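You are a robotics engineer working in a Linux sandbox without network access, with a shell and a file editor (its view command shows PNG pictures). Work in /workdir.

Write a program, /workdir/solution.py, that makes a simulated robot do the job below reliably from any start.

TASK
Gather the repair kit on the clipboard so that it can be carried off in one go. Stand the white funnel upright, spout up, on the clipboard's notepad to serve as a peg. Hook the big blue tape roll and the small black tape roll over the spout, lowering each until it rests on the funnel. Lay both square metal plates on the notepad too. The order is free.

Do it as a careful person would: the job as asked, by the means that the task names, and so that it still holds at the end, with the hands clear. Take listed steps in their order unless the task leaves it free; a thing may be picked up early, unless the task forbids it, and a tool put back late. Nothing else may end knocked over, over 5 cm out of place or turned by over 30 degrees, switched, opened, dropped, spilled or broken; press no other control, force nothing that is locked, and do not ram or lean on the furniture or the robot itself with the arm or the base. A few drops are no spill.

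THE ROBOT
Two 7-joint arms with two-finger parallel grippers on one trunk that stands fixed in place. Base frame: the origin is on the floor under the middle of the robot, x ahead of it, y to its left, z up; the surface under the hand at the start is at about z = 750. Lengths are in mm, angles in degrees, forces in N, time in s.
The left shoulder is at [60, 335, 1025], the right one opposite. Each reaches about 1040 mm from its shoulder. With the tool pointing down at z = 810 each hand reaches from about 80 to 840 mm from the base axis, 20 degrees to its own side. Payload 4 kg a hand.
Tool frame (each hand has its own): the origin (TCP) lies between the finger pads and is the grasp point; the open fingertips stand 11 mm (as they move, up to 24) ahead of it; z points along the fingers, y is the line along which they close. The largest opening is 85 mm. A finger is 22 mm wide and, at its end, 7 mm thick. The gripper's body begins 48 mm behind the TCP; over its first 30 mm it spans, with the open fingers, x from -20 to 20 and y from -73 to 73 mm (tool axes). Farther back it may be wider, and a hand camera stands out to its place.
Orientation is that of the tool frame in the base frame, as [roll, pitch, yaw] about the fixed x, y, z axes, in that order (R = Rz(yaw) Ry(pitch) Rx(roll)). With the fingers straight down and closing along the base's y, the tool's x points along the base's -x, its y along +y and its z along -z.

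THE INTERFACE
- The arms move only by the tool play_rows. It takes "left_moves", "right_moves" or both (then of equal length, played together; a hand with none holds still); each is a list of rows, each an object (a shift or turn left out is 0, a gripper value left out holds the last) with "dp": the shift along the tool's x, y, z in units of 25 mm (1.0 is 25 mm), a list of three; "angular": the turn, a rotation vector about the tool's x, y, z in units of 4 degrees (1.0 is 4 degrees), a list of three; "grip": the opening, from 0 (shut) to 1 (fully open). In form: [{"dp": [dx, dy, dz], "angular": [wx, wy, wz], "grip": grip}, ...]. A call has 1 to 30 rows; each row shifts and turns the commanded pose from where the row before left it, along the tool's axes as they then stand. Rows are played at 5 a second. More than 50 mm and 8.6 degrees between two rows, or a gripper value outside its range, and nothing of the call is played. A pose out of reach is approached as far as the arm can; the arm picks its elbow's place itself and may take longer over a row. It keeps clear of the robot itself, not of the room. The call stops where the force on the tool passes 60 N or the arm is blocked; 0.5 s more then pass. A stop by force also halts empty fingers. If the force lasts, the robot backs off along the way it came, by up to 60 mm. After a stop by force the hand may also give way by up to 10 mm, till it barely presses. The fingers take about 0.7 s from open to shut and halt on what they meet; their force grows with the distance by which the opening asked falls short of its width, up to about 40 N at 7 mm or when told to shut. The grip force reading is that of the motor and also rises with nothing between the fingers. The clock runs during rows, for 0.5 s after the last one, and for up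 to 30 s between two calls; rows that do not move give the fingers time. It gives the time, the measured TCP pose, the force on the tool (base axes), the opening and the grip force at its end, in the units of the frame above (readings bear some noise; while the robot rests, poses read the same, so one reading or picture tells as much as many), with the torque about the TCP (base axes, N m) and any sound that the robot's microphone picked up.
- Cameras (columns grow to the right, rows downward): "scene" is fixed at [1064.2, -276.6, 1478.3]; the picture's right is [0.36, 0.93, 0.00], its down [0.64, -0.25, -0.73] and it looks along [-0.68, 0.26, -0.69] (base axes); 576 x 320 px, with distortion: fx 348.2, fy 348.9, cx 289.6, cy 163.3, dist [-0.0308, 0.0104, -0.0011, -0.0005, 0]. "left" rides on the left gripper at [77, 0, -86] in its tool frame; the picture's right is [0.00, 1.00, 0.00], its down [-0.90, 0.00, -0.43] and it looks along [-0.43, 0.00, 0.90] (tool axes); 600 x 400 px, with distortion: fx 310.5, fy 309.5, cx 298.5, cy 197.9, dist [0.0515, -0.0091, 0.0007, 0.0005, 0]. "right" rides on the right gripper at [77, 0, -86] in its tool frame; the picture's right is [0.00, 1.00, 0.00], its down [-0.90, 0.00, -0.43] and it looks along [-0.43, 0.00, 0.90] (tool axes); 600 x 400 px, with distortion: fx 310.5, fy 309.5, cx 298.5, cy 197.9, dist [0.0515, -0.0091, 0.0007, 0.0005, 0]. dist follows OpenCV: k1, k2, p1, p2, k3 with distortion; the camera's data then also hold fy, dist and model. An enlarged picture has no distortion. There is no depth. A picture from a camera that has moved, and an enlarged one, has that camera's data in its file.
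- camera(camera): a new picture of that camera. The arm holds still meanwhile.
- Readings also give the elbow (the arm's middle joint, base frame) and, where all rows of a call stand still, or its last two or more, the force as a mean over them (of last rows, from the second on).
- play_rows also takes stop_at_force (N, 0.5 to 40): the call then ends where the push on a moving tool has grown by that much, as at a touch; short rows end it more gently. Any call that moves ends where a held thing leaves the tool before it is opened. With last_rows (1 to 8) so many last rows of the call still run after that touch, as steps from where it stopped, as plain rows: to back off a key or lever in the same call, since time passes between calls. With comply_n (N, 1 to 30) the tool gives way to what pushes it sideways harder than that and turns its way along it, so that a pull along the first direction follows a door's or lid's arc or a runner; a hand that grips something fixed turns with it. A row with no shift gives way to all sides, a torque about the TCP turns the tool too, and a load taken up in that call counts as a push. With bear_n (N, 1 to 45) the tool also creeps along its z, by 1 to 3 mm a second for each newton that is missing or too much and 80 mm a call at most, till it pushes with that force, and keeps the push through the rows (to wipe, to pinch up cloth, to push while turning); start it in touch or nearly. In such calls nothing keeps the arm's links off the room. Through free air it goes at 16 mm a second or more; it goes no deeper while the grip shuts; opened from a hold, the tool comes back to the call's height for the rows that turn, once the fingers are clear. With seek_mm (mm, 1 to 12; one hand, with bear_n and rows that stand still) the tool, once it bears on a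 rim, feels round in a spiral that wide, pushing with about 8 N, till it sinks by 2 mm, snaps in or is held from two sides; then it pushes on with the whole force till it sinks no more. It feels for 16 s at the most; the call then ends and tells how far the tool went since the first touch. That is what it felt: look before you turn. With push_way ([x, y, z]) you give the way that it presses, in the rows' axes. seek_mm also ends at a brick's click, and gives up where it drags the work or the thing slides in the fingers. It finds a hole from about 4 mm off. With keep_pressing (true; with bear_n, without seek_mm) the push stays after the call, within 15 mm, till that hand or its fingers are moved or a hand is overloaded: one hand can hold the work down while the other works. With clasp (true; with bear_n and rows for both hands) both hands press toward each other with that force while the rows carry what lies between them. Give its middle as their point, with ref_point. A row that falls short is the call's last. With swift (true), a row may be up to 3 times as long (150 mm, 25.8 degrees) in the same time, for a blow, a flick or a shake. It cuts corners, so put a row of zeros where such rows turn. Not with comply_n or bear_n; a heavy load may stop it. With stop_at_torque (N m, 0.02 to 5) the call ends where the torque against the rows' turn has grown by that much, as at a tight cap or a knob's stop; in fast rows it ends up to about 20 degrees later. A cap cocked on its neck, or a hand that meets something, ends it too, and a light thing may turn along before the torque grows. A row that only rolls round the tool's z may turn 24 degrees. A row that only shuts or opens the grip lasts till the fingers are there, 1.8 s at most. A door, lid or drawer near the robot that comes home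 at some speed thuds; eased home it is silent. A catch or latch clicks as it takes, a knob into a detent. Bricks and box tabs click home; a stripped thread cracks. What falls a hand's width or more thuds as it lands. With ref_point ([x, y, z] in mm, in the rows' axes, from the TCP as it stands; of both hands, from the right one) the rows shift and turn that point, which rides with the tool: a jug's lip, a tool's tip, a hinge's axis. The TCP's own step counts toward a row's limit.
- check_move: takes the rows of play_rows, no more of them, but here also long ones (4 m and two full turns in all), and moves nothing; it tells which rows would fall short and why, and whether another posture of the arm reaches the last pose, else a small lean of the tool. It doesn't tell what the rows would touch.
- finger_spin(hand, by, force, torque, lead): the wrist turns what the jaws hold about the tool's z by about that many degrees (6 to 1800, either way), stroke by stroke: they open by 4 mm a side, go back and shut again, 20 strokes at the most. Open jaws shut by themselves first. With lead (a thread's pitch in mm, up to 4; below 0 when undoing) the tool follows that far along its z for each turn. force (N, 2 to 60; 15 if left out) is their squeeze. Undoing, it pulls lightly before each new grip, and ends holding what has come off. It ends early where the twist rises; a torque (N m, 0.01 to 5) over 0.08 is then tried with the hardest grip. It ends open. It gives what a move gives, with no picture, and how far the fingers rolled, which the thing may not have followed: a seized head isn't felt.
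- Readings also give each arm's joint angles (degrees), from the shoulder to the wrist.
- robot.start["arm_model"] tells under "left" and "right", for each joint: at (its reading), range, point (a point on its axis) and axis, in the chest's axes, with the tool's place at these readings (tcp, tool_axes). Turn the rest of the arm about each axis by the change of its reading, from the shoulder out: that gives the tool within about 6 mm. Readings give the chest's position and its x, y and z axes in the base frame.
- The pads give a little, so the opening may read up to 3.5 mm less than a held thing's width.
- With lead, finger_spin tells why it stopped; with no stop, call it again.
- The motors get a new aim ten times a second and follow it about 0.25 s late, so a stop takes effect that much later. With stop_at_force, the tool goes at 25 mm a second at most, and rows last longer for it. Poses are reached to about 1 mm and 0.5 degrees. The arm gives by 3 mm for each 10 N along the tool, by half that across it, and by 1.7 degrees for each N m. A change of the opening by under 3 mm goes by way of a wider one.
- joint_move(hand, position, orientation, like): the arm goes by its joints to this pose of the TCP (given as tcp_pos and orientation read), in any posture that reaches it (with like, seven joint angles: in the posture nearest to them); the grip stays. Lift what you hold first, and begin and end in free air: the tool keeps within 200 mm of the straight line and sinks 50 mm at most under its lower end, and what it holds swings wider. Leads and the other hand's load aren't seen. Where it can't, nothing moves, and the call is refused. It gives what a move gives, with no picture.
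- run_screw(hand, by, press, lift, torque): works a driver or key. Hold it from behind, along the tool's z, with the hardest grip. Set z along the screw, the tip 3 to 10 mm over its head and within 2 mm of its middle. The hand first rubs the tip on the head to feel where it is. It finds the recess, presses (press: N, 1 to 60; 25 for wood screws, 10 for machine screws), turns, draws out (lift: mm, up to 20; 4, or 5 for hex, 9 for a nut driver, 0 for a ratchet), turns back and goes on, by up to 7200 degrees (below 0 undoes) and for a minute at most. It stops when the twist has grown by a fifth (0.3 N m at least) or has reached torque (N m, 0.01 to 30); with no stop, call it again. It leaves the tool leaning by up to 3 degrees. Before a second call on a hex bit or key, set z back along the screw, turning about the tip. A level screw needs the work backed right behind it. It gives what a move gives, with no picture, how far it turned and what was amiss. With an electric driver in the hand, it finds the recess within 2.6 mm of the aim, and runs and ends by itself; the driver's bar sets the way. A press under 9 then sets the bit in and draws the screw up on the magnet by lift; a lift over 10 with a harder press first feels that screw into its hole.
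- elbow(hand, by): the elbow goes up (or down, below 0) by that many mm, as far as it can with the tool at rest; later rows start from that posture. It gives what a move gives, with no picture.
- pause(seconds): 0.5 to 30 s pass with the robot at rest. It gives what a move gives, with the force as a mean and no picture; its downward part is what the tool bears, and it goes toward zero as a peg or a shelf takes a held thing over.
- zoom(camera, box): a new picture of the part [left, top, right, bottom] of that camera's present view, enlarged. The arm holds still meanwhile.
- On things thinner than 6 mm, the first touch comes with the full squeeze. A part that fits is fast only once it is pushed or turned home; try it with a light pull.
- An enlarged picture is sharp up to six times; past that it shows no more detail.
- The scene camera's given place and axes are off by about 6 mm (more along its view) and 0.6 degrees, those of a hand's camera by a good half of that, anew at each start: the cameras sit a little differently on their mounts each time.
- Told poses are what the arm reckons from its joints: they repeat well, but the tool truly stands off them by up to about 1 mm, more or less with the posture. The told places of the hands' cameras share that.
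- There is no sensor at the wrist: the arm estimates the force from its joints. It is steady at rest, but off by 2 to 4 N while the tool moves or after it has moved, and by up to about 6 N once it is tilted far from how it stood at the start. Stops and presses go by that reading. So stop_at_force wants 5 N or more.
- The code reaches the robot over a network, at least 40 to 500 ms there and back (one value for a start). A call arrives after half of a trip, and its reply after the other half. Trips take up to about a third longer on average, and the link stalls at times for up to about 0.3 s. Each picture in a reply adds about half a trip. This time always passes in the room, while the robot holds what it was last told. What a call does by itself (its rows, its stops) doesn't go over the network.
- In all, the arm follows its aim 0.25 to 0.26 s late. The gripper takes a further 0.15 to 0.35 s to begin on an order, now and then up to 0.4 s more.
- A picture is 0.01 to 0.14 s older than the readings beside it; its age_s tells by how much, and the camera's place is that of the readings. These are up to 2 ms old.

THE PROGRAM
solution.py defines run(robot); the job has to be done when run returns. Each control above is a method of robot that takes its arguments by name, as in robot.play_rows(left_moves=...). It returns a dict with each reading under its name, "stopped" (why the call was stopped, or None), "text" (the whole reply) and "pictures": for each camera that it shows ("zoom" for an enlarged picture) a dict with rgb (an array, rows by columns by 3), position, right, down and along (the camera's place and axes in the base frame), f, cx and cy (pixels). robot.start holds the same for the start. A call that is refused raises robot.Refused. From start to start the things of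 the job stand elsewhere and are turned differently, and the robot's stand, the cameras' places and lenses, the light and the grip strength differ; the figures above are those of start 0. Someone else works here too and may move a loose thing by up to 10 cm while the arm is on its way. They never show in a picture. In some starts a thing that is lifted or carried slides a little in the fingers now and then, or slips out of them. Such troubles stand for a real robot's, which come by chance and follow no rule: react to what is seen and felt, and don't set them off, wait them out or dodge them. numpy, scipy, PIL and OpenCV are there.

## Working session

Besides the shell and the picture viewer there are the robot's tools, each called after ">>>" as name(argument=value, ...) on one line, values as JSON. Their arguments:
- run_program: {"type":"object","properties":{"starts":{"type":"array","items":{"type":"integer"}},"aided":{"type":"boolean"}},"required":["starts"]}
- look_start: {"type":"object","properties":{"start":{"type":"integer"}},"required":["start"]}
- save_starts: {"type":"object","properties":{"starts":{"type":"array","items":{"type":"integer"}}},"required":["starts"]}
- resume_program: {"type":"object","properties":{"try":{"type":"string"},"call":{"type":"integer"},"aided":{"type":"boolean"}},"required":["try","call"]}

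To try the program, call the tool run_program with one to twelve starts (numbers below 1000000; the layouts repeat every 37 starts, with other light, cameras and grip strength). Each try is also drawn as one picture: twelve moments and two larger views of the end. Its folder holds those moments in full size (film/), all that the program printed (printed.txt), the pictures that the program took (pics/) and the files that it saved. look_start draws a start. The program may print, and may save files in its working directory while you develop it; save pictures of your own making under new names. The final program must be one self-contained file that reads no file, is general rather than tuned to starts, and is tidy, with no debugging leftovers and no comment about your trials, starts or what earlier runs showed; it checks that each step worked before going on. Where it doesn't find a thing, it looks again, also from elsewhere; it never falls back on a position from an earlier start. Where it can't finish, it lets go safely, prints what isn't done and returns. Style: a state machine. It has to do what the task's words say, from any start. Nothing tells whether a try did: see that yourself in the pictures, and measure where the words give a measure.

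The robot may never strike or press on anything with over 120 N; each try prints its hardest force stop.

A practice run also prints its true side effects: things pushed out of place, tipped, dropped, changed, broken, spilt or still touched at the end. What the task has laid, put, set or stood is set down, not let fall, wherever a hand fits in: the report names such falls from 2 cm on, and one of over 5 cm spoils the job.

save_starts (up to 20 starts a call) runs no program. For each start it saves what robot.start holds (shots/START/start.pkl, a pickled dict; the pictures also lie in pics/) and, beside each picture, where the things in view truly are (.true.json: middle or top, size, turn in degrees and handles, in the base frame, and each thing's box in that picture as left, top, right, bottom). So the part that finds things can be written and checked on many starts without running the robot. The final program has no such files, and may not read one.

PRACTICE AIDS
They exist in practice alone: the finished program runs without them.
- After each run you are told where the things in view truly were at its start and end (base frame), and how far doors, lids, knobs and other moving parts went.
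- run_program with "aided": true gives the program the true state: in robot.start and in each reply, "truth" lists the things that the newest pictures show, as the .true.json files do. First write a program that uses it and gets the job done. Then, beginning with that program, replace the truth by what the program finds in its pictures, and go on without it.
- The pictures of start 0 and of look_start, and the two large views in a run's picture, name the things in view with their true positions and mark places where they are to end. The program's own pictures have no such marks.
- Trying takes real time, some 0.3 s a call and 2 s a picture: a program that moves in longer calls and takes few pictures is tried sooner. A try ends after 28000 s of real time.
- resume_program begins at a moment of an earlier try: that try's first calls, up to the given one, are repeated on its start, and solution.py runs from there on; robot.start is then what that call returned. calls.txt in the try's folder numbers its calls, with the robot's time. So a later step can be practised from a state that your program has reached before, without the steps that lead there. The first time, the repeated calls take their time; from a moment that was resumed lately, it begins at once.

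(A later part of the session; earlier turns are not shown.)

View /tmp/m.png

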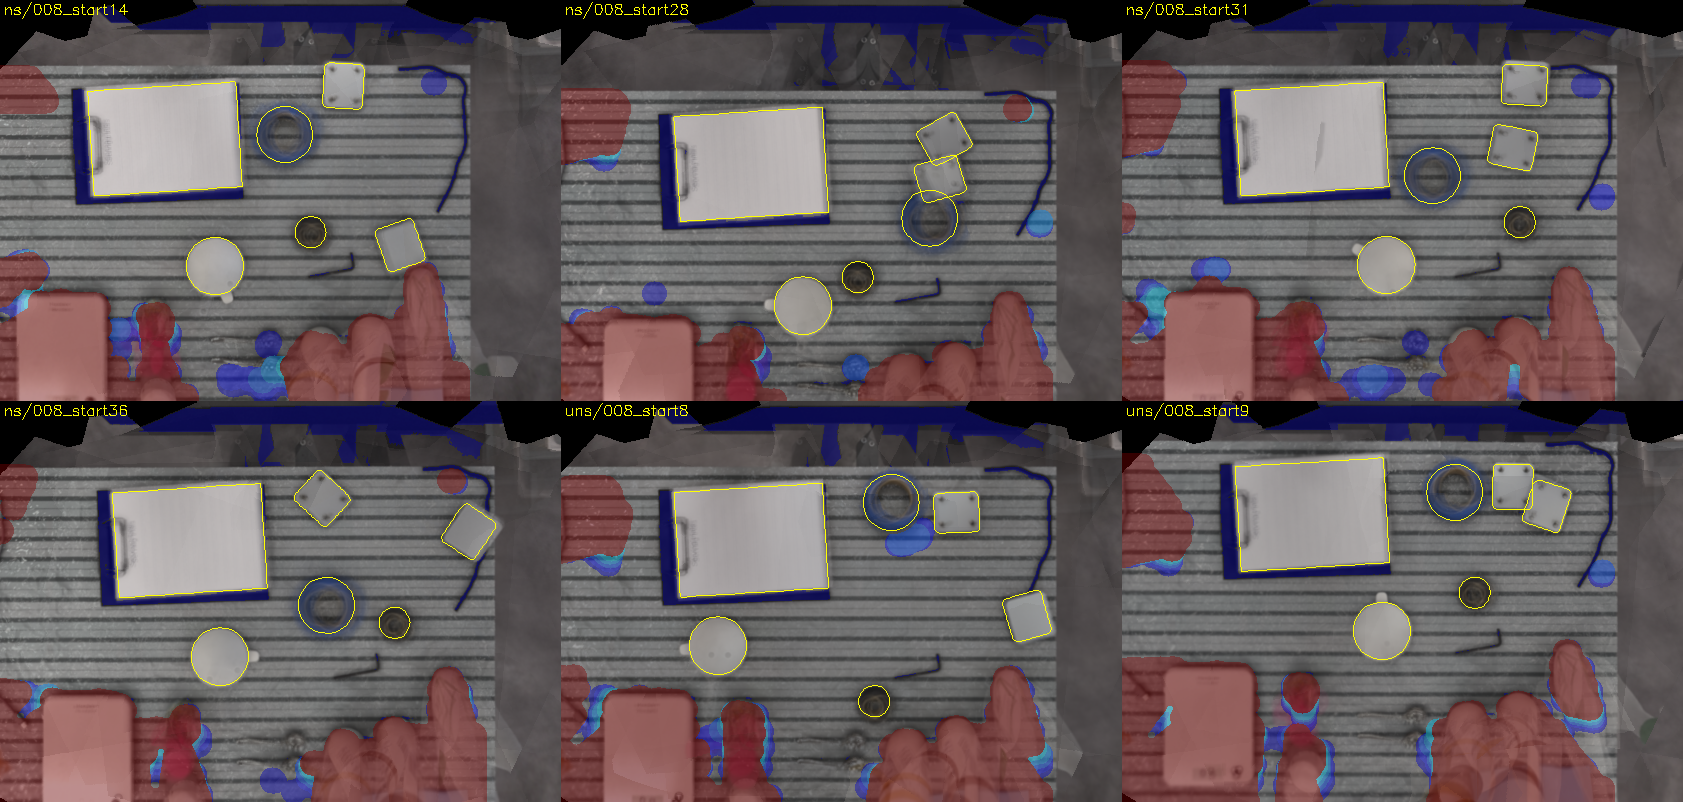

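```bash
cd /workdir && wc -l dev/p*.py && cat dev/p1_geom.py dev/p2_hand.py dev/p3_view.py
```

```text
  140 dev/p1_geom.py
   30 dev/p2_hand.py
   85 dev/p3_view.py
  376 dev/p4_shapes.py
   54 dev/p5_map.py
  180 dev/p6_bench.py
  132 dev/p7_arm.py
  374 dev/p8_job.py
   11 dev/pics.py
 1382 total
"""Gather the repair kit on the clipboard's notepad.

The hand cameras are calibrated on the table's texture, the things are found by
fitting their outlines to the pictures, and a state machine moves them one at a
time, looking before every grasp and after every release.
Lengths are in mm, angles in degrees, and places in the robot's base frame.
"""
import enum
import functools
import itertools

import cv2
import numpy as np
from scipy import ndimage
from scipy.spatial.transform import Rotation

HANDS = ("left", "right")
SIDE = {"left": 1, "right": -1}
UP = np.array([0.0, 0.0, 1.0])
FINGERS_DOWN = np.diag([-1.0, 1.0, -1.0])
NOMINAL_TABLE = 750.0
FULL_GAP = 85.0
TALLEST = 290.0
TOUCH = 7.0
MOST_ROWS = 30
STILL = {}
AWKWARD, IMPOSSIBLE = 8.0, 1000.0


# ------------------------------------------------------------------ geometry

def first(items):
    return items[0]


def turn(axis, degrees):
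    return Rotation.from_euler(axis, degrees, degrees=True).as_matrix()


def from_rotvec(degrees):
    return cv2.Rodrigues(np.radians(np.asarray(degrees, float)))[0]


def to_rotvec(matrix):
    return Rotation.from_matrix(matrix).as_rotvec(degrees=True)


def norm(vectors):
    return np.linalg.norm(vectors, axis=-1)


def unit(vectors):
    return vectors / np.maximum(norm(vectors), 1e-9)[..., None]


def wrap(degrees):
    return (degrees + 180.0) % 360.0 - 180.0


def heading(vector):
    return np.degrees(np.arctan2(vector[1], vector[0]))


def angle_between(a, b):
    return np.degrees(np.arccos(np.clip(unit(a) @ unit(b), -1.0, 1.0)))


def shortest_turn(a, b):
    return from_rotvec(unit(np.cross(a, b)) * angle_between(a, b))


def circle(radius, z, count):
    angles = np.arange(count) * 2 * np.pi / count
    return np.column_stack([radius * np.cos(angles), radius * np.sin(angles), np.full(count, float(z))])


class Pose:
    """A rigid placement: position `p` and rotation `R`."""

    def __init__(self, p, R=None):
        self.p = np.array(p, float)
        self.R = np.eye(3) if R is None else R

    def __matmul__(self, other):
        return Pose(self.apply(other.p), self.R @ other.R)

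    def apply(self, points):
        return np.asarray(points, float) @ self.R.T + self.p

    def inverse(self):
        return Pose(-self.p @ self.R, self.R.T)

    def shifted(self, shift):
        return Pose(self.p + shift, self.R)

    def raised(self, height):
        return self.shifted(UP * height)

    def nudged(self, change):
        """Shifted by the first three numbers and turned about its own origin by the last three."""
        return Pose(self.p + change[:3], from_rotvec(change[3:]) @ self.R)

    def change_from(self, other):
        return np.concatenate([self.p - other.p, to_rotvec(self.R @ other.R.T)])

    def levelled(self):
        return Pose(self.p, shortest_turn(self.axis, UP) @ self.R)

    @property
    def axis(self):
        return self.R[:, 2]

    @property
    def tilt(self):
        return angle_between(self.axis, UP)


def tool_rotation(yaw, lean=0.0):
    """Fingers down, turned by `yaw`, then leant about the line along which they close."""
    return turn("z", yaw) @ FINGERS_DOWN @ turn("y", lean)


def split(pose):
    """A tool pose's yaw, and its lean from straight down as a rotation vector in the tool's axes."""
    x, z = pose.R[:, 0], pose.axis
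    yaw = heading(x[2] / (z[2] - 1) * z - x)
    down = -pose.R[2]
    return yaw, unit(np.array([down[1], -down[0], 0.0])) * angle_between(z, -UP)


def line(start, goal, step, spin=None, turn_step=7.5):
    """Tool poses along a straight way; the yaw changes by `spin`, or the short way round."""
    (yaw, lean), (last_yaw, last_lean) = split(start), split(goal)
    spin = wrap(last_yaw - yaw) if spin is None else spin
    count = int(max(norm(goal.p - start.p) / step, (abs(spin) + norm(last_lean - lean)) / turn_step)) + 1
    return [Pose(start.p + t * (goal.p - start.p),
                 tool_rotation(yaw + t * spin) @ from_rotvec(lean + t * (last_lean - lean)))
            for t in np.arange(1, count + 1) / count]


# ---------------------------------------------------------- the hand's shape

def tip_length(gap):
    """How far the fingertips stand ahead of the TCP at an opening."""
    return float(np.interp(gap, [0, 18, 42, 64, 80, 85], [24.2, 24.0, 22.3, 18.3, 13.2, 11.2]))


def hand_parts(gap):
    """The hand in the tool frame, as (range of x, convex outline in y and z) for each part."""
    h, t = gap / 2, tip_length(gap)
    finger = np.array([(h, t), (h + 7, t), (h + 11, t - 6), (h + 14, t - 30), (h + 14, t - 45), (h, t - 45)])
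    linkage = np.array([(h, t - 40), (h + 14, t - 38), (h + 31, t - 44), (68, -86), (min(h, 20), -86), (min(h, 20), -54)])
    parts = [(xs, outline * [s, 1]) for s in (1, -1) for xs, outline in (((-11, 11), finger), ((-20, 20), linkage))]
    blocks = [((-20, 20), 30, -48, -90), ((-53, 38), 38, -86, -150), ((38, 92), 16, -82, -125),
              ((30, 76), 46, -134, -168), ((-40, 40), 40, -150, -350)]
    return parts + [(xs, np.array([(-y, near), (y, near), (y, far), (-y, far)])) for xs, y, near, far in blocks]


@functools.lru_cache(maxsize=None)
def hand_points(gap):
    """Points on the hand's surface in the tool frame, densest on the fingers."""
    points = []
    for (low, high), outline in hand_parts(gap):
        step = 6 if outline[0, 1] > 0 else 16
        for a, b in zip(outline, np.roll(outline, -1, 0)):
            along = np.linspace(a, b, int(norm(b - a) / step) + 1, endpoint=False)
            points += [(x, *yz) for x in np.linspace(low, high, int((high - low) / step) + 2) for yz in along]
    return np.array(points)


# ------------------------------------------------------------------- cameras

def sample(image, pixels, outside=0):
    """Interpolates an image at an array of (column, row) places."""
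    flat = pixels.reshape(len(pixels), -1, 2).astype(np.float32)
    values = cv2.remap(image, flat, None, cv2.INTER_LINEAR, borderValue=(outside,) * 4)
    return values.reshape(pixels.shape[:-1] + image.shape[2:])


def blur(image, sigma):
    return cv2.GaussianBlur(image, (0, 0), sigma)


def disc(radius):
    return cv2.getStructuringElement(cv2.MORPH_ELLIPSE, (2 * int(radius) + 1,) * 2)


class Grid:
    """A level raster: rows run along x and columns along y."""

    def __init__(self, low, high, cell):
        self.low, self.cell = np.array(low, float), cell
        axes = [np.arange(a, b + cell / 2, cell) for a, b in zip(low, high)]
        self.xy = np.stack(np.meshgrid(*axes, indexing="ij"), -1).astype(np.float32)
        self.shape = self.xy.shape[:2]

    def pixels(self, points):
        return (np.asarray(points)[..., 1::-1] - self.low[::-1]) / self.cell


BENCH = Grid((160, -640), (960, 480), 2.0)


class Camera:
    """What is learnt about one hand camera: its place on the tool and its colour cast."""

    def __init__(self, picture, tool):
        axes = np.column_stack([picture[name] for name in ("right", "down", "along")])
        self.told_mount = tool.inverse() @ Pose(picture["position"], Rotation.from_matrix(axes).as_matrix())
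        self.mount = self.told_mount
        self.table_colour = np.full(3, 128.0, np.float32)


class View:
    """A hand camera's undistorted picture, with its colours scaled so that the table reads (1, 1, 1)."""

    def __init__(self, picture, camera, tool, gap):
        self.camera, self.tool, self.gap = camera, tool, gap
        self.focal = picture["f"]
        self.lens = np.array([[self.focal, 0, picture["cx"]],
                              [0, picture.get("fy", self.focal), picture["cy"]], [0, 0, 1]])
        raw = blur(np.asarray(picture["rgb"], np.float32), 0.5) / camera.table_colour
        self.source = cv2.initUndistortRectifyMap(self.lens, np.array(picture.get("dist", np.zeros(5)), float),
                                                  None, self.lens, raw.shape[1::-1], cv2.CV_32FC2)[0]
        self.rgb = sample(raw, self.source)
        self.place_camera()

    def place_camera(self):
        """Takes over the camera's present mount and masks out the fingers."""
        self.pose = self.tool @ self.camera.mount
        hidden = sample(np.zeros(self.rgb.shape[:2], np.uint8), self.source, outside=1)
        for xs, outline in hand_parts(self.gap)[:4]:
            corners = self.tool.apply([(x, y, z) for x in xs for y, z in outline])
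            cv2.fillConvexPoly(hidden, cv2.convexHull(self.project(corners).astype(np.int32)), 1)
        self.open = 1.0 - cv2.dilate(hidden, disc(3), borderValue=1).astype(np.float32)

    def project(self, points):
        local = (points - self.pose.p) @ (self.pose.R @ self.lens.T)
        return local[..., :2] / np.maximum(local[..., 2:], 1.0)

    def shows(self, pixels):
        return sample(self.open, pixels) > 0.99

    def plan(self, grid, z):
        """The picture laid flat on the level z, and the mask of what it shows."""
        origin = np.append(grid.low, z) - self.pose.p
        to_picture = self.lens @ self.pose.R.T @ np.column_stack([(0, grid.cell, 0), (grid.cell, 0, 0), origin])
        rgb, shown = (cv2.warpPerspective(image, to_picture, grid.shape[::-1],
                                          flags=cv2.INTER_LINEAR | cv2.WARP_INVERSE_MAP)
                      for image in (self.rgb, self.open))
        steep = cv2.circle(np.zeros(grid.shape, np.uint8), grid.pixels(self.pose.p).astype(int).tolist(),
                           int(1.6 * abs(origin[2]) / grid.cell), 1, -1)
        return rgb, (shown > 0.99) & (steep > 0)
```

```bash
cd /workdir && cat dev/p4_shapes.py
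```

```text
# -------------------------------------------------------------------- shapes

# What falls from the inside of an edge to its outside, as weights of red, green and blue.
BRIGHTNESS = np.full(3, 1 / 3)
BLUENESS = np.array([-0.7, 0.0, 0.7])


def edge(points, outward, along, falls=None):
    """Rows that describe points of an outline; without `falls`, any step in brightness counts."""
    contrast = np.append(BRIGHTNESS, 1.0) if falls is None else np.append(falls, 0.0)
    columns = [np.broadcast_to(part, (len(points), np.shape(part)[-1])) for part in (outward, along, contrast)]
    return np.hstack([points] + columns)


def level_edge(points, outward, falls=None):
    return edge(points, outward, np.cross(UP, outward), falls)


class Fingers:
    """The open fingers' pads as their own camera sees them."""

    PAD_END = 10.5

    def __init__(self, gap):
        self.half = gap / 2

    def edges(self, _eye):
        x, y, z = np.eye(3)
        parts = []
        for side in (1, -1):
            near, far = (np.array([w, side * self.half, self.PAD_END]) for w in (11.0, -11.0))
            parts += [edge(np.linspace(near + 2 * side * y, near + 5 * side * y, 4), z, y, -BRIGHTNESS),
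                      edge(np.linspace(near - 3 * x, far + 3 * x, 10), -side * y, x, -BRIGHTNESS),
                      edge(np.linspace(far - 3 * z, far - 32 * z, 18), -side * y, z, -BRIGHTNESS)]
        return np.vstack(parts)


class Slab:
    """A rectangular slab with rounded corners; its origin is the middle of its top face."""

    def __init__(self, name, length, width, height, corner, bands):
        self.name, self.height, self.corner, self.bands = name, height, corner, bands
        self.half = np.array([length, width]) / 2
        self.radius, self.origin_height = norm(self.half), height
        self.yaws = range(0, 180, 5)
        points, outward = [], []
        for quarter in range(4):
            a, b = np.roll(self.half, quarter) - corner
            normals = np.vstack([np.tile([1.0, 0, 0], (16, 1)), circle(1, 0, 12)[1:3]])
            spine = [(a, y, 0) for y in np.append(np.linspace(-b, b, 16), [b, b])]
            points.append((spine + corner * normals) @ turn("z", 90 * quarter).T)
            outward.append(normals @ turn("z", 90 * quarter).T)
        self.rim = np.vstack(points)
        self.outline = level_edge(self.rim, np.vstack(outward))

    def distance(self, xy):
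        """Distance outward from the outline, seen from above."""
        beyond = np.abs(xy) - self.half + self.corner
        return norm(np.maximum(beyond, 0)) + np.minimum(beyond.max(-1), 0) - self.corner

    def top(self, _xy):
        return 0.0

    def edges(self, _eye):
        return self.outline


class Plate(Slab):
    """A slab with a stud near each corner."""

    STUD_PLACE, STUD_HEIGHT = (30, 25), 6.0

    def from_stud(self, xy):
        return norm(np.abs(xy) - self.STUD_PLACE)

    def top(self, xy):
        return self.STUD_HEIGHT * (self.from_stud(xy) < 6)


class Round:
    """A thing that looks the same however it is turned about its axis."""

    yaws = (0,)

    def __init__(self, name, radius, height, origin_height, bands):
        self.name, self.radius, self.height, self.bands = name, radius, height, bands
        self.origin_height = origin_height
        self.rim = circle(radius, 0, 48)

    def distance(self, xy):
        return norm(xy) - self.radius


class Roll(Round):
    """A roll of tape on a cardboard core; its origin is the middle of its top face."""

    def __init__(self, name, radius, core, hole, height, colour, bands):
        super().__init__(name, radius, height, height, bands)
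        self.core, self.hole, self.colour = core, hole, colour

    def top(self, xy):
        return np.where(norm(xy) > self.hole, 0.0, -self.height)

    def edges(self, eye):
        outward = circle(1, 0, 48)
        side_shows = outward @ eye > self.radius
        skin = outward * self.radius - np.outer(side_shows, UP) * self.height
        return np.vstack([level_edge(outward * self.core, outward, -self.colour),
                          level_edge(skin, outward, self.colour)])


class Funnel(Round):
    """The funnel, spout up; its origin is the middle of its rim."""

    PROFILE_Z, PROFILE_R = (0.0, 5.0, 72.0, 125.0), (57.5, 57.5, 10.0, 6.0)
    HOLE = 4.5

    def top(self, xy):
        return np.interp(norm(xy), self.PROFILE_R[::-1], self.PROFILE_Z[::-1])

    def seat(self, roll):
        """The height above the rim of the top of a roll that rests on the cone."""
        return self.top(np.array([roll.hole, 0.0])) + roll.height

    def edges(self, eye):
        outward = circle(1, 0, 64)
        rim = outward * self.radius + np.outer(outward @ eye < self.radius, UP) * self.PROFILE_Z[1]
        hole = level_edge(circle(self.HOLE, self.height, 16), circle(1, 0, 16), -BRIGHTNESS)
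        parts = [hole] if angle_between(eye - UP * self.height, UP) < 40 else []
        for k in (1, 2):
            (z0, z1), (r0, r1) = self.PROFILE_Z[k:k + 2], self.PROFILE_R[k:k + 2]
            grazing = r0 + (r1 - r0) / (z1 - z0) * (eye[2] - z0)
            if k == 1:
                parts.append(level_edge(rim, outward)[outward @ eye > grazing])
            if abs(grazing) < norm(eye[:2]):
                for side in (1, -1):
                    way = turn("z", heading(eye) + side * np.degrees(np.arccos(grazing / norm(eye[:2]))))[:, 0]
                    a, b = way * r0 + UP * z0, way * r1 + UP * z1
                    line = np.linspace(a, b, 12)[1:-1]
                    behind = eye + (line - eye) * eye[2] / np.maximum(eye[2] - line[:, 2:], 1.0)
                    parts.append(edge(line[norm(behind[:, :2]) > self.radius], way, unit(b - a)))
        return np.vstack(parts)


# A band says what is seen between two distances from the outline: (feature, from, to, weight).
NOTEPAD = Slab("notepad", 297, 210, 12, 2, [("pale", -40, -4, 1.0), ("pale", 6, 30, -1.0)])
SMOOTH_FACE = [("edge", -2, 2, 1.0), ("rough", -40, -6, -1.0), ("dark", -40, -6, -1.0), ("blue", -40, -6, -1.0)]
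PLATE = Plate("plate", 90, 80, 8, 10, SMOOTH_FACE)
FUNNEL = Funnel("funnel", 57.5, 125, 0, SMOOTH_FACE)
BLUE_ROLL = Roll("blue tape roll", 56, 41.1, 38, 25, BLUENESS,
                 [("blue", -13, -2, 1.0), ("blue", -56, -22, -0.7), ("blue", 10, 16, -0.5)])
BLACK_ROLL = Roll("black tape roll", 31, 20.5, 17.2, 19, -BRIGHTNESS,
                  [("dark", -8, -1, 0.5), ("tan", -15, -10, 0.6), ("tan", -7, 0, -0.6), ("dark", 8, 14, -0.3)])


# ---------------------------------------------------------- fitting outlines

# How far a fit may stray from its guess: shifts along, and turns about, x, y and z.
LOOSE = (20, 20, 10, 8, 8, 20)
SLIDING = (10, 10, 0.1, 0.1, 0.1, 10)


class Sighting:
    """A shape's outline matched to the nearest edges in one view, as residuals in pixels."""

    def __init__(self, view, shape, pose, reach):
        rows = shape.edges(pose.inverse().apply(view.pose.p))
        points = pose.apply(rows[:, :3])
        pixels = view.project(points)
        along = unit(view.project(points + rows[:, 6:9] @ pose.R.T) - pixels)
        normal = along[:, ::-1] * [1, -1]
        normal *= np.sign(((view.project(points + rows[:, 3:6] @ pose.R.T) - pixels) * normal).sum(1))[:, None]
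        per_mm = view.focal / max(np.median((points - view.pose.p) @ view.pose.axis), 30.0)
        span = np.ceil(max(reach * per_mm, 2.5)) + 1
        offsets = np.arange(-span, span + 0.25, 0.5)
        probes = pixels[:, None] + offsets[:, None] * normal[:, None]
        colours = sum(sample(view.rgb, probes + k * along[:, None]) for k in (-1.3, 0, 1.3)) / 3
        offset, found = self.innermost_edge(np.einsum("nsc,nc->ns", colours, rows[:, 9:12]), rows[:, 12] > 0)
        offset -= span
        shown = view.shows(probes[:, [0, -1]]).all(1) | isinstance(shape, Fingers)
        used = found & shown
        slope = np.column_stack([((view.project(points + step) - pixels) * normal).sum(1) for step in np.eye(3)])
        self.view, self.points, self.slope, self.offset = view, points[used], slope[used], offset[used]
        tolerance = max(0.4 * reach * per_mm, 0.7)
        self.weight = 0.5 / (1 + (self.offset / tolerance) ** 2) ** 2
        self.shown, self.matched = shown, used & (np.abs(offset) < max(1.5 * per_mm, 1.5))

    @staticmethod
    def innermost_edge(profiles, any_sign):
        """Where the first clear step lies on each half-pixel profile, and whether there is one."""
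        fall = profiles[:, :-2] - profiles[:, 2:]
        fall = np.where(any_sign[:, None], np.abs(fall), fall)
        before, here, after = fall[:, :-2], fall[:, 1:-1], fall[:, 2:]
        least = np.maximum(np.where(any_sign, 0.35, 0.7) * here.max(1), 0.025)
        peaks = (here >= before) & (here > after) & (here >= least[:, None])
        peak = np.arange(len(peaks)), peaks.argmax(1)
        shift = 0.5 * (after - before)[peak] / np.maximum((2 * here - before - after)[peak], 1e-6)
        return 0.5 * (peak[1] + 2 + shift), peaks.any(1)

    def jacobian(self, pivot):
        """How the outline moves with a shift of the shape, and with a turn of it about the pivot."""
        return np.hstack([self.slope, np.radians(np.cross(self.points - pivot, self.slope))])


def support(shape, pose, views, enough=0.45):
    """The share of the outline in view that lies on edges, less if fewer than `enough` outlines are in view.

    Each side of a slab has to bear its part.
    """
    sides = 4 if isinstance(shape, Slab) else 1
    matched, shown = np.zeros((2, sides))
    for view in views:
        sighting = Sighting(view, shape, pose, 2.0)
        matched += sighting.matched.reshape(sides, -1).mean(1)
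        shown += sighting.shown.reshape(sides, -1).mean(1)
    return float(np.prod((matched + 0.03) / (shown + 0.06)) ** (1 / sides) * min(shown.mean() / enough, 1))


def fit(shape, guess, views, reach=8.0, spread=LOOSE):
    """The pose near a guess at which the shape's outline lies best on the edges in the views."""
    pose, stiffness = guess, 1.0 / np.square(spread)
    for now in np.geomspace(reach, 1.5, 7):
        matrix, pull = np.diag(stiffness), -stiffness * pose.change_from(guess)
        for view in views:
            sighting = Sighting(view, shape, pose, now)
            jacobian = sighting.jacobian(pose.p)
            matrix += jacobian.T * sighting.weight @ jacobian
            pull += jacobian.T * sighting.weight @ sighting.offset
        pose = pose.nudged(np.linalg.solve(matrix, pull))
    return pose


def find_spout(views, guess, reach=14.0):
    """The funnel's pose near a guess, from the dark hole in the end of its spout; None if that doesn't show."""
    tip = guess.apply(UP * FUNNEL.height)
    shifts = np.pad(Grid((-reach, -reach), (reach, reach), 0.5).xy.reshape(-1, 1, 2), ((0, 0), (0, 0), (0, 1)))
    views = [view for view in views if view.shows(view.project(tip + circle(6, 0, 8))).all()] or views
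    scores = np.zeros(len(shifts))
    for view in views:
        hole, rim, beyond = (sample(view.rgb, view.project(tip + shifts + circle(radius, 0, 16))).min(-1)
                             for radius in (2.0, 5.0, 6.7))
        scores += np.percentile(np.maximum(rim, beyond) - hole, 10, axis=-1) / len(views)
    far = norm(shifts[:, 0] - shifts[scores.argmax()]) > 5  #DEV
    DEV.append(("spout", round(scores[far].max(), 2), scores.max(), guess.shifted(shifts[scores.argmax(), 0])))  #DEV
    return guess.shifted(shifts[scores.argmax(), 0]) if scores.max() > 0.12 else None


def features(views, grid, z):
    """What the views, on average, show at each cell of a level."""
    total, count = {}, np.full(grid.shape, 0.05, np.float32)
    for view in views:
        rgb, shown = view.plan(grid, z)
        grey = rgb.mean(2)
        warmth = (rgb[..., 0] - rgb[..., 2]) / (rgb[..., 0] + rgb[..., 2] + 0.2)
        dx, dy = (cv2.Sobel(grey, cv2.CV_32F, *order, scale=1 / 8) for order in ((0, 1), (1, 0)))
        steepness = dx * dx + dy * dy
        scale = 1 / (steepness + 0.02 ** 2)
        seen = {"pale": np.clip((grey - 1.1) * 5, 0, 1), "dark": (grey < 0.6) & (warmth > -0.2),
                "black": grey < 0.38, "blue": warmth < -0.2, "tan": warmth > 0.07, "rough": steepness / (steepness + 0.04 ** 2),
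                "straight": (dx * dx - dy * dy) * scale, "slanted": 2 * dx * dy * scale}
        for name, values in seen.items():
            total[name] = total.get(name, 0) + values.astype(np.float32) * shown
        count += shown
    return {name: values / count for name, values in total.items()}


def likeness(shape, yaw, maps, cell):
    """How much the surroundings of each cell look like the shape, turned by `yaw`."""
    size = np.ceil((shape.radius + 30) / cell) * cell
    xy = Grid((-size, -size), (size, size), cell).xy @ turn("z", yaw)[:2, :2]
    distance = shape.distance(xy)
    plain = PLATE.from_stud(xy) > 11 if shape is PLATE else True
    dx, dy = np.gradient(distance, cell)
    kernels = {}
    for feature, inner, outer, weight in shape.bands:
        band = (distance >= inner) & (distance <= outer) & plain
        terms = {"straight": dx * dx - dy * dy, "slanted": 2 * dx * dy} if feature == "edge" else {feature: 1}
        for name, factor in terms.items():
            kernels[name] = kernels.get(name, 0) + band * factor * weight / band.sum()
    return sum(cv2.filter2D(maps[name], -1, kernel.astype(np.float32), borderType=cv2.BORDER_CONSTANT)
               for name, kernel in kernels.items())


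class Search:
    """Finds shapes in a set of views."""

    def __init__(self, views, grid=BENCH):
        self.views, self.grid = views, grid
        self.enough = min(0.6 * len(views), 1.6)
        self.features = functools.lru_cache(maxsize=None)(lambda z: features(views, grid, z))

    def guesses(self, shape, z, count):
        scores = np.array([likeness(shape, yaw, self.features(z), self.grid.cell) for yaw in shape.yaws])
        best = scores.max(0)
        for _ in range(count):
            cell = np.unravel_index(best.argmax(), best.shape)
            if best[cell] < 0.2:
                return
            yaw = shape.yaws[scores[(slice(None),) + cell].argmax()]
            yield float(best[cell]), Pose(np.append(self.grid.xy[cell], z), turn("z", yaw))
            best[norm(self.grid.xy - self.grid.xy[cell]) < 30] = 0

    def find(self, shape, levels, count=1, hints=()):
        """Up to `count` poses of the shape, near a hint or with its origin near one of the levels."""
        guesses = sorted((g for z in levels for g in self.guesses(shape, z, count + 2)), key=first)[::-1]
        fits = []
        for score, guess in [(0.6, hint) for hint in hints] + guesses[:3 * count + len(levels)]:
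            views = [view for view in self.views if view.shows(view.project(guess.apply(shape.rim))).mean() > 0.2]
            poses = [fit(shape, guess, views, reach) for reach in (3.5, 9.0)]
            backing, pose = max(((support(shape, pose, views, self.enough), pose) for pose in poses), key=first)
            DEV.append((shape.name, round(score, 2), round(backing, 2), pose))  #DEV
            if backing > (0.6 if shape is PLATE else 0.5) and pose.tilt < 40:
                fits.append((backing + 0.3 * score, pose))
        found = []
        for _, pose in sorted(fits, key=first, reverse=True):
            if all(norm(pose.p - other.p) > 25 for other in found):
                found.append(pose)
        return found[:count]


# --------------------------------------------------------------- calibration

def balance_colours(views):
    """Scales each camera's colours so that the middle of the bench reads as unit grey."""
    middle = Grid((380, -200), (720, 260), 6.0)
    for camera in {view.camera for view in views}:
        own = [view for view in views if view.camera is camera]
        colours = np.vstack([rgb[shown] for rgb, shown in (view.plan(middle, NOMINAL_TABLE) for view in own)])
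        tint = np.median(colours / np.maximum(colours.mean(1, keepdims=True), 0.05), 0)
        gain = (tint * np.median(colours.mean(1))).astype(np.float32)
        camera.table_colour = camera.table_colour * gain
        for view in own:
            view.rgb = view.rgb / gain


def adjust_mounts(views, landmarks, reach):
    """Moves the cameras on their tools until their fingers and the (shape, pose) landmarks fit all views."""
    cameras = list(dict.fromkeys(view.camera for view in views))
    poses = [pose for _, pose in landmarks]
    camera_spread = [4.0] * 3 + [0.4 if landmarks else 0.1] * 3
    stiffness = 1.0 / np.square(camera_spread * len(cameras) + [20, 20, 10, 5, 5, 20] * len(poses))
    for now in np.geomspace(reach, 2.0, 7):
        drift = [camera.mount.change_from(camera.told_mount) for camera in cameras]
        drift += [pose.change_from(guess) for pose, (_, guess) in zip(poses, landmarks)]
        matrix, pull = np.diag(stiffness), -stiffness * np.concatenate(drift)
        for view in views:
            targets = [(len(cameras) + k, shape, poses[k]) for k, (shape, _) in enumerate(landmarks)]
            for block, shape, pose in targets + [(None, Fingers(view.gap), view.tool)]:
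                sighting = Sighting(view, shape, pose, now)
                jacobian = np.zeros((len(sighting.offset), len(drift), 6))
                in_tool_axes = sighting.jacobian(view.pose.p) @ np.kron(np.eye(2), view.tool.R)
                jacobian[:, cameras.index(view.camera)] = -in_tool_axes
                if block is not None:
                    jacobian[:, block] = sighting.jacobian(pose.p)
                jacobian = jacobian.reshape(-1, len(pull))
                matrix += jacobian.T * sighting.weight @ jacobian
                pull += jacobian.T * sighting.weight @ sighting.offset
        changes = np.linalg.solve(matrix, pull).reshape(-1, 6)
        for camera, change in zip(cameras, changes):
            camera.mount = camera.mount.nudged(change)
        poses = [pose.nudged(change) for pose, change in zip(poses, changes[len(cameras):])]
        for view in views:
            view.place_camera()


def calibrate(views):
    """Calibrates the hand cameras, first on their own fingers and then on the things on the bench."""
    balance_colours(views)
    adjust_mounts(views, [], 12.0)
    search = Search(views)
    landmarks = [(shape, fit(shape, guess, views, reach=10.0))
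                 for shape, z in ((NOTEPAD, 18), (FUNNEL, 0), (BLUE_ROLL, 18), (BLACK_ROLL, 18))
                 for _, guess in search.guesses(shape, NOMINAL_TABLE + z, 1)]
    adjust_mounts(views, landmarks, 6.0)
```

```bash
cd /workdir && cat dev/p5_map.py dev/p6_bench.py dev/p7_arm.py
```

```text
# ----------------------------------------------------------------- obstacles

def bare_table(views, table):
    """For each view, the cells where it shows the same ribbed table as some other view."""
    def mean(image):
        return cv2.blur(image, (7, 17))

    plans = []
    for view in views:
        rgb, shown = view.plan(BENCH, table)
        grey = blur(cv2.morphologyEx(rgb.mean(2), cv2.MORPH_OPEN, disc(2)), 1.0)
        ribs = cv2.morphologyEx(grey, cv2.MORPH_CLOSE, np.ones((7, 1)))
        grooves = ((grey < 0.8 * ribs) & shown).astype(np.float32)
        usual = np.maximum(blur(grooves * ribs, 15) / (blur(grooves, 15) + 1e-3), 0.8)
        shown &= (grey < 1.2 * usual) & (grey > 0.3) & (np.ptp(rgb, axis=2) < 0.3)
        level = mean(grey)
        plans.append((grey, level, np.sqrt(np.maximum(mean(grey * grey) - level * level, 0) + 0.03 ** 2), shown))
    bare = [np.zeros(BENCH.shape, bool) for _ in views]
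    for i, j in itertools.combinations(range(len(views)), 2):
        (a, level_a, spread_a, shown_a), (b, level_b, spread_b, shown_b) = plans[i], plans[j]
        if norm(views[i].pose.p[:2] - views[j].pose.p[:2]) > 60:
            alike = (mean(a * b) - level_a * level_b > 0.75 * spread_a * spread_b) & shown_a & shown_b
            alike = cv2.morphologyEx(alike.astype(np.uint8), cv2.MORPH_OPEN, disc(8)) > 0
            bare[i] |= alike
            bare[j] |= alike
    return bare


def carve_clutter(views, table, things, cables):
    """Upper bounds on the height of all but the known things.

    A line of sight that ends on bare table, or on a known low thing, has passed over everything on its way.
    """
    bare = bare_table(views, table)
    known, low = cv2.dilate(cables.astype(np.uint8), disc(4)) > 0, np.zeros(BENCH.shape, bool)
    for thing in things:
        distance = thing.distance(BENCH.xy)
        known |= distance < (45 if thing.shape is NOTEPAD else 10)
        low |= (distance < 0) & (thing.shape is not FUNNEL) & (thing.pose.p[2] < table + 35)
    heights = np.full(BENCH.shape, TALLEST, np.float32)
    for view, cells in zip(views, bare):
        ends = (cells | (low & view.plan(BENCH, table)[1])).astype(np.uint8)
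        foot = BENCH.pixels(view.pose.p)
        for height in np.arange(0.0, 60.0, 10.0):
            shrink = 1 - height / (view.pose.p[2] - table)
            passed = cv2.warpAffine(ends, np.column_stack([np.eye(2) * shrink, foot * (1 - shrink)]), ends.shape[::-1])
            heights[(passed > 0) & (heights > height)] = height
    level = (heights == 0) | low
    near_edge = int(np.median(level.argmax(0)[level.any(0)]))
    left_edge = level.shape[1] - int(np.median(level[:, ::-1].argmax(1)[level.any(1)]))
    heights[known] = heights[:near_edge + 5] = heights[:, left_edge - 5:] = 0
    return np.maximum(cv2.dilate(cv2.erode(heights, disc(7)), disc(12)), 6.0 * cables)


class Clearance:
    """Tells how far points are, sideways, from anything that stands as high as they do."""

    LEVELS = np.concatenate([np.arange(2.0, 40.0, 3.0), np.arange(40.0, 160.0, 10.0), [TALLEST + 1]])

    def __init__(self, heights, table):
        self.table = table
        layers = [(heights > level).astype(np.uint8) for level in self.LEVELS]
        distances = [cv2.distanceTransform(1 - solid, cv2.DIST_L2, 5) - cv2.distanceTransform(solid, cv2.DIST_L2, 5)
                     for solid in layers]
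        self.distances = np.minimum(distances, 100) * BENCH.cell

    def of(self, points):
        layer = np.searchsorted(self.LEVELS[1:], points[:, 2] - self.table)
        column, row = np.clip(BENCH.pixels(points) + 0.5, 0, np.array(BENCH.shape[::-1]) - 1).astype(int).T
        return float(self.distances[layer, row, column].min())


# ----------------------------------------------------------------- the bench

class Setback(Exception):
    """A step did not work; the state machine recovers and looks again."""


class Thing:
    """A shape and where it was last seen."""

    def __init__(self, shape, pose):
        self.shape, self.pose = shape, pose

    def local(self, points):
        return (points[..., :2] - self.pose.p[:2]) @ np.linalg.inv(self.pose.R[:2, :2]).T

    def distance(self, points):
        return self.shape.distance(self.local(points))

    def top(self, points):
        local = self.local(points)
        return self.pose.p[2] + local @ self.pose.R[2, :2] + self.shape.top(local)

    def covers(self, other):
        rim = self.pose.apply(self.shape.rim)
        over = rim[other.distance(rim) < -3]
        return len(over) > 0 and np.mean(over[:, 2] - other.top(over)) > 3


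class Bench:
    """What a survey has found: the notepad, the things of the kit, and the room left between all else."""

    PAD_TOP = 16.0
    CLIP_REACH = -122.0

    def __init__(self, views, earlier=None):
        def hints(shape):
            return [thing.pose for thing in earlier.all(shape)] if earlier else []

        search = Search(views)
        pads = search.find(NOTEPAD, [NOMINAL_TABLE + 18])
        if not pads:
            raise Setback("the notepad is not in sight")
        self.pad = Thing(NOTEPAD, self.clip_end_first(pads[0].levelled(), search))
        self.table = self.pad.pose.p[2] - self.PAD_TOP
        self.things = [Thing(shape, self.settle(shape, pose, views))
                       for shape, levels, count in ((PLATE, (9, 18, 28), 2), (BLUE_ROLL, (28, 48, 70), 1),
                                                    (BLACK_ROLL, (18, 35, 48, 98), 1), (FUNNEL, (0, 18), 1))
                       for pose in search.find(shape, [NOMINAL_TABLE + z for z in levels], count, hints(shape))]
        if not self.all(FUNNEL):
            self.find_funnel_by_spout(views, hints(FUNNEL))
        cables = search.features(NOMINAL_TABLE + 3)["black"] > 0.5
        self.clutter = carve_clutter(views, self.table, self.things + [self.pad], cables)
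        for thing in self.things:
            self.clutter[thing.distance(BENCH.xy) < (0 if thing.shape is PLATE else 6)] = 0

    @staticmethod
    def clip_end_first(pose, search):
        """Turns the notepad's pose so that its x points away from the clip, where the dark board juts out."""
        dark = search.features(NOMINAL_TABLE + 18)["dark"]
        ends = [np.linspace((x, -90, 0), (x, 90, 0), 20) for x in (-163, 163)]
        behind, ahead = sample(dark, search.grid.pixels(pose.apply(ends))).mean(1)
        return pose if behind >= ahead else pose @ Pose((0, 0, 0), turn("z", 180))

    def floor(self, pose):
        return self.pad.pose.p[2] if self.pad.distance(pose.p) < 0 else self.table

    def settle(self, shape, pose, views):
        """The pose refitted as lying flat on the table or the notepad, if the views bear that out."""
        air = pose.p[2] - shape.origin_height - self.floor(pose)
        if air < (2.5 if shape is PLATE else 5) and pose.tilt < 6:
            flat = fit(shape, pose.levelled().raised(-air), views, reach=3.0, spread=SLIDING)
            if air < 0 or support(shape, flat, views) > 0.9 * support(shape, pose, views):
                return flat
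        return pose

    def find_funnel_by_spout(self, views, hints):
        """Finds a funnel whose rim is hidden by the rolls."""
        for guess in hints + [Pose(np.append(roll.pose.p[:2], self.floor(roll.pose)))
                              for roll in self.all(BLACK_ROLL) + self.all(BLUE_ROLL)
                              if roll.pose.p[2] > self.table + 48]:
            pose = find_spout(views, guess)
            if pose:
                self.things.append(Thing(FUNNEL, pose))
                return

    def all(self, shape):
        return [thing for thing in self.things if thing.shape is shape]

    def clearance(self, without=None):
        heights = self.clutter.copy()
        along, across = np.moveaxis(self.pad.local(BENCH.xy), -1, 0)
        heights[(np.abs(along + 150) < 30) & (np.abs(across) < 58)] = 32.0
        for thing in self.things + [self.pad]:
            if thing is not without:
                cells = thing.distance(BENCH.xy) < 0
                heights[cells] = np.maximum(heights[cells], thing.top(BENCH.xy[cells]) - self.table)
        return Clearance(heights, self.table)

    def margin_on_pad(self, shape, pose):
        """How far inside the notepad's free area a shape lies."""
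        rim = pose.apply(shape.rim)
        return min(-self.pad.distance(rim).max(), self.pad.local(rim)[:, 0].min() - self.CLIP_REACH)

    def in_place(self, thing):
        """Whether a thing is where the job wants it."""
        pose = thing.pose
        height = pose.p[2] - self.pad.pose.p[2]
        if thing.shape is FUNNEL:
            return self.margin_on_pad(FUNNEL, pose) > 2 and abs(height) < 6 and pose.tilt < 5
        pegs = [funnel for funnel in self.all(FUNNEL) if self.in_place(funnel)]
        if thing.shape is PLATE:
            leaves_room = bool(pegs) or self.pad.local(pose.p)[0] > 75
            return self.margin_on_pad(PLATE, pose) > 1 and 4 < height < 17.5 and pose.tilt < 4 and leaves_room
        return any(norm(peg.local(pose.p)) < thing.shape.hole - 4 and abs(height - FUNNEL.seat(thing.shape)) < 15
                   for peg in pegs)

    def undone(self):
        """What the job still lacks, in words."""
        return [f"{shape.name} {wish}"
                for shape, count, wish in ((PLATE, 2, "on the notepad"), (FUNNEL, 1, "upright on the notepad"),
                                           (BLUE_ROLL, 1, "over the spout"), (BLACK_ROLL, 1, "over the spout"))
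                for _ in range(count - sum(map(self.in_place, self.all(shape))))]

    def movable(self):
        """The things that are not in place yet and lie under nothing else, in the order of work."""
        return [thing for shape in (PLATE, FUNNEL, BLUE_ROLL, BLACK_ROLL) for thing in self.all(shape)
                if not self.in_place(thing) and not any(o.covers(thing) for o in self.things if o is not thing)]

    def in_the_way(self, thing):
        """Whether a thing lies on the notepad, or on or beside another thing of the kit."""
        rim = thing.pose.apply(thing.shape.rim)
        return self.pad.distance(rim).min() < 0 or any(
            other.distance(rim).min() < 15 for other in self.things if other is not thing)

    def targets(self, thing):
        """The poses at which a thing would be in place, each with a cost."""
        shape = thing.shape
        if shape is BLACK_ROLL and not any(map(self.in_place, self.all(BLUE_ROLL))):
            return []
        if isinstance(shape, Roll):
            return [(0.0, Pose(np.append(peg.pose.p[:2], self.pad.pose.p[2] + FUNNEL.seat(shape)), turn("z", yaw)))
                    for peg in self.all(FUNNEL) if self.in_place(peg) for yaw in range(0, 360, 20)]
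        if shape is PLATE:
            spots, yaws, room = [(0, 92, -50), (0, 92, 50)], range(0, 360, 90), 3.0
        else:
            spots, yaws, room = [(0, -37, 0), (2, -40, -30), (2, -40, 30)], range(0, 360, 20), 10.0
        others = [other for other in self.things if other is not thing]
        poses = [(cost, self.pad.pose @ Pose((x, y, shape.origin_height), turn("z", yaw)))
                 for cost, x, y in spots for yaw in yaws]
        return [(cost, pose) for cost, pose in poses
                if all(other.distance(pose.apply(np.vstack([shape.rim, 0.5 * shape.rim]))).min() > room
                       for other in others)]

    def free_spots(self, thing):
        """Poses on the bare table, within reach of both hands, where a thing may be put in between."""
        clearance = self.clearance(without=thing)
        room, x, y = max((clearance.of(np.array([(x, y, self.table)])), x, y)
                         for x in range(420, 660, 20) for y in range(-120, 160, 20))
        return [(0.0, Pose((x, y, self.table + thing.shape.origin_height), turn("z", yaw)))
                for yaw in range(0, 360, 30) if room > thing.shape.radius]


# ---------------------------------------------------------------------- arms

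def excess(value, easy, limit):
    """A cost that is 0 up to `easy`, 1 at `limit` and prohibitive beyond."""
    share = (value - easy) / (limit - easy)
    return max(share, 0.0) ** 2 if share <= 1 else IMPOSSIBLE


class Arm:
    """One arm: its readings, what it can reach, and its moves."""

    UPPER_ARM, FOREARM, WRIST_TO_TCP = 421.0, 314.0, 310.0

    def __init__(self, robot, hand, readings):
        self.robot, self.hand, self.readings = robot, hand, readings
        self.side = SIDE[hand]
        self.shoulder = np.array([60.0, 332.0 * self.side, 1025.0])
        self.camera = Camera(robot.start["pictures"][hand], self.pose)

    @property
    def pose(self):
        return Pose(self.readings[self.hand + "_tcp_pos"], turn("xyz", self.readings[self.hand + "_orientation"]))

    @property
    def gap(self):
        return self.readings[self.hand + "_finger_gap"]

    @property
    def joints(self):
        return self.readings[self.hand + "_joint angles"]

    def posture(self, pose):
        """With the elbow up: the wrist's distance from the shoulder, its bend, and the yaw at mid-roll."""
        wrist = pose.p - self.WRIST_TO_TCP * pose.axis - self.shoulder
        reach, outward = norm(wrist), unit(wrist[:2])
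        cosine = (self.FOREARM ** 2 + reach ** 2 - self.UPPER_ARM ** 2) / (2 * self.FOREARM * reach)
        dip = np.arccos(np.clip(cosine, -1, 1)) - np.arcsin(wrist[2] / reach)
        bend = -np.sin(dip) * (pose.axis[:2] @ outward) - np.cos(dip) * pose.axis[2]
        sideways = pose.axis[1] * outward[0] - pose.axis[0] * outward[1]
        skew = np.degrees(np.arctan2(sideways * np.sin(dip), max(bend, 0.3)))
        return reach, bend, heading(outward) + 180.0 - 20.0 * self.side - skew

    def strain(self, pose):
        """A cost for a pose near the end of the arm's reach, a straight wrist or the wrist's stop."""
        reach, bend, middle = self.posture(pose)
        return (excess(reach, 680, 727) + excess(reach, 350, 270) + excess(bend, 0.4, 0.1)
                + excess(abs(wrap(split(pose)[0] - middle)), 110, 155))

    def present_yaw(self):
        """The tool's yaw, on the side of the wrist's stop that the last joint reads."""
        expected = self.posture(self.pose)[2] + self.side * (20.0 - self.joints[6])
        return expected + wrap(split(self.pose)[0] - expected)

    def yaw_for(self, pose):
        middle = self.posture(pose)[2]
        return middle + wrap(split(pose)[0] - middle)

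    def rows(self, path):
        steps = [a.inverse() @ b for a, b in zip([self.pose] + path, path)]
        return [{"dp": (s.p / 25.0).tolist(), "angular": (to_rotvec(s.R) / 4.0).tolist()} for s in steps]

    def play(self, rows, **options):
        """Plays rows; returns why they were stopped, if they were."""
        for done in range(0, len(rows), MOST_ROWS):
            moves = {self.hand + "_moves": rows[done:done + MOST_ROWS]}
            self.readings.update(self.robot.play_rows(**moves, **options))
            if self.readings["stopped"]:
                return self.readings["stopped"]
        return None

    def is_at(self, goal):
        miss = goal.change_from(self.pose)
        return norm(miss[:3]) < 6 and norm(miss[3:]) < 3

    def follow(self, path):
        stopped = self.play(self.rows(path) + [STILL])
        if stopped or not self.is_at(path[-1]):
            raise Setback(stopped or f"the {self.hand} arm fell short of its goal")

    def move(self, goal, step=30.0):
        self.follow(line(self.pose, goal, step))

    def feel(self, goal):
        """Goes slowly toward a pose; returns whether it was stopped on the way."""
        return self.play(self.rows(line(self.pose, goal, 3.0)), stop_at_force=TOUCH) is not None

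    def grip(self, gap):
        self.play([{"grip": min(gap / FULL_GAP, 1.0)}])

    def wound_up(self):
        return abs(self.joints[0]) > 100 or abs(self.joints[2]) > 120

    def unwind(self):
        """Brings the shoulder back to its usual posture if it has swung round."""
        if self.wound_up():
            self.readings.update(self.robot.joint_move(
                hand=self.hand, position=self.readings[self.hand + "_tcp_pos"],
                orientation=self.readings[self.hand + "_orientation"], like=[-30, 15, 0, 85, 0, 85, 0]))

    def look(self):
        picture = self.robot.camera(camera=self.hand)["pictures"][self.hand]
        return View(picture, self.camera, self.pose, self.gap)

    def travel(self, goal, clearance, load=None):
        """Goes to a pose over all that stands between; `load` are the points of a held thing in the tool frame."""
        start, hand = self.pose, hand_points(round(self.gap))
        body, headroom, step = (hand, 25.0, 35.0) if load is None else (np.vstack([hand, load]), 14.0, 25.0)
        berth = min([headroom + 8] + [clearance.of(end.raised(30).apply(body)) - 3 for end in (start, goal)])
        spin = self.yaw_for(goal) - self.present_yaw()

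        def lift(pose):
            points = pose.apply(body)
            return next(rise for rise in itertools.count(0, 8)
                        if clearance.of(points + UP * (rise - headroom)) >= berth)

        ways = [line(start, goal, step, spin)]
        for shift in circle(90, 0, 8):
            via = start.shifted(shift)
            ways.append(line(start, via, step) + line(via, goal, step, spin))
        best_cost, best = np.inf, None
        for way in sorted(ways, key=len):
            if 0.2 * len(way) < best_cost:
                way = [start] + way
                lifts = ndimage.maximum_filter1d([lift(pose) for pose in way], 3)
                way = [pose.raised(rise) for pose, rise in zip(way, lifts)]
                cost = 0.2 * len(way) + 0.03 * lifts.max() + min(max(map(self.strain, way[1:])), 30)
                if cost < best_cost:
                    best_cost, best = cost, way
        corners = [start] + best + [goal]
        self.follow([pose for a, b in zip(corners, corners[1:]) for pose in line(a, b, step + 5, turn_step=8.4)])
```

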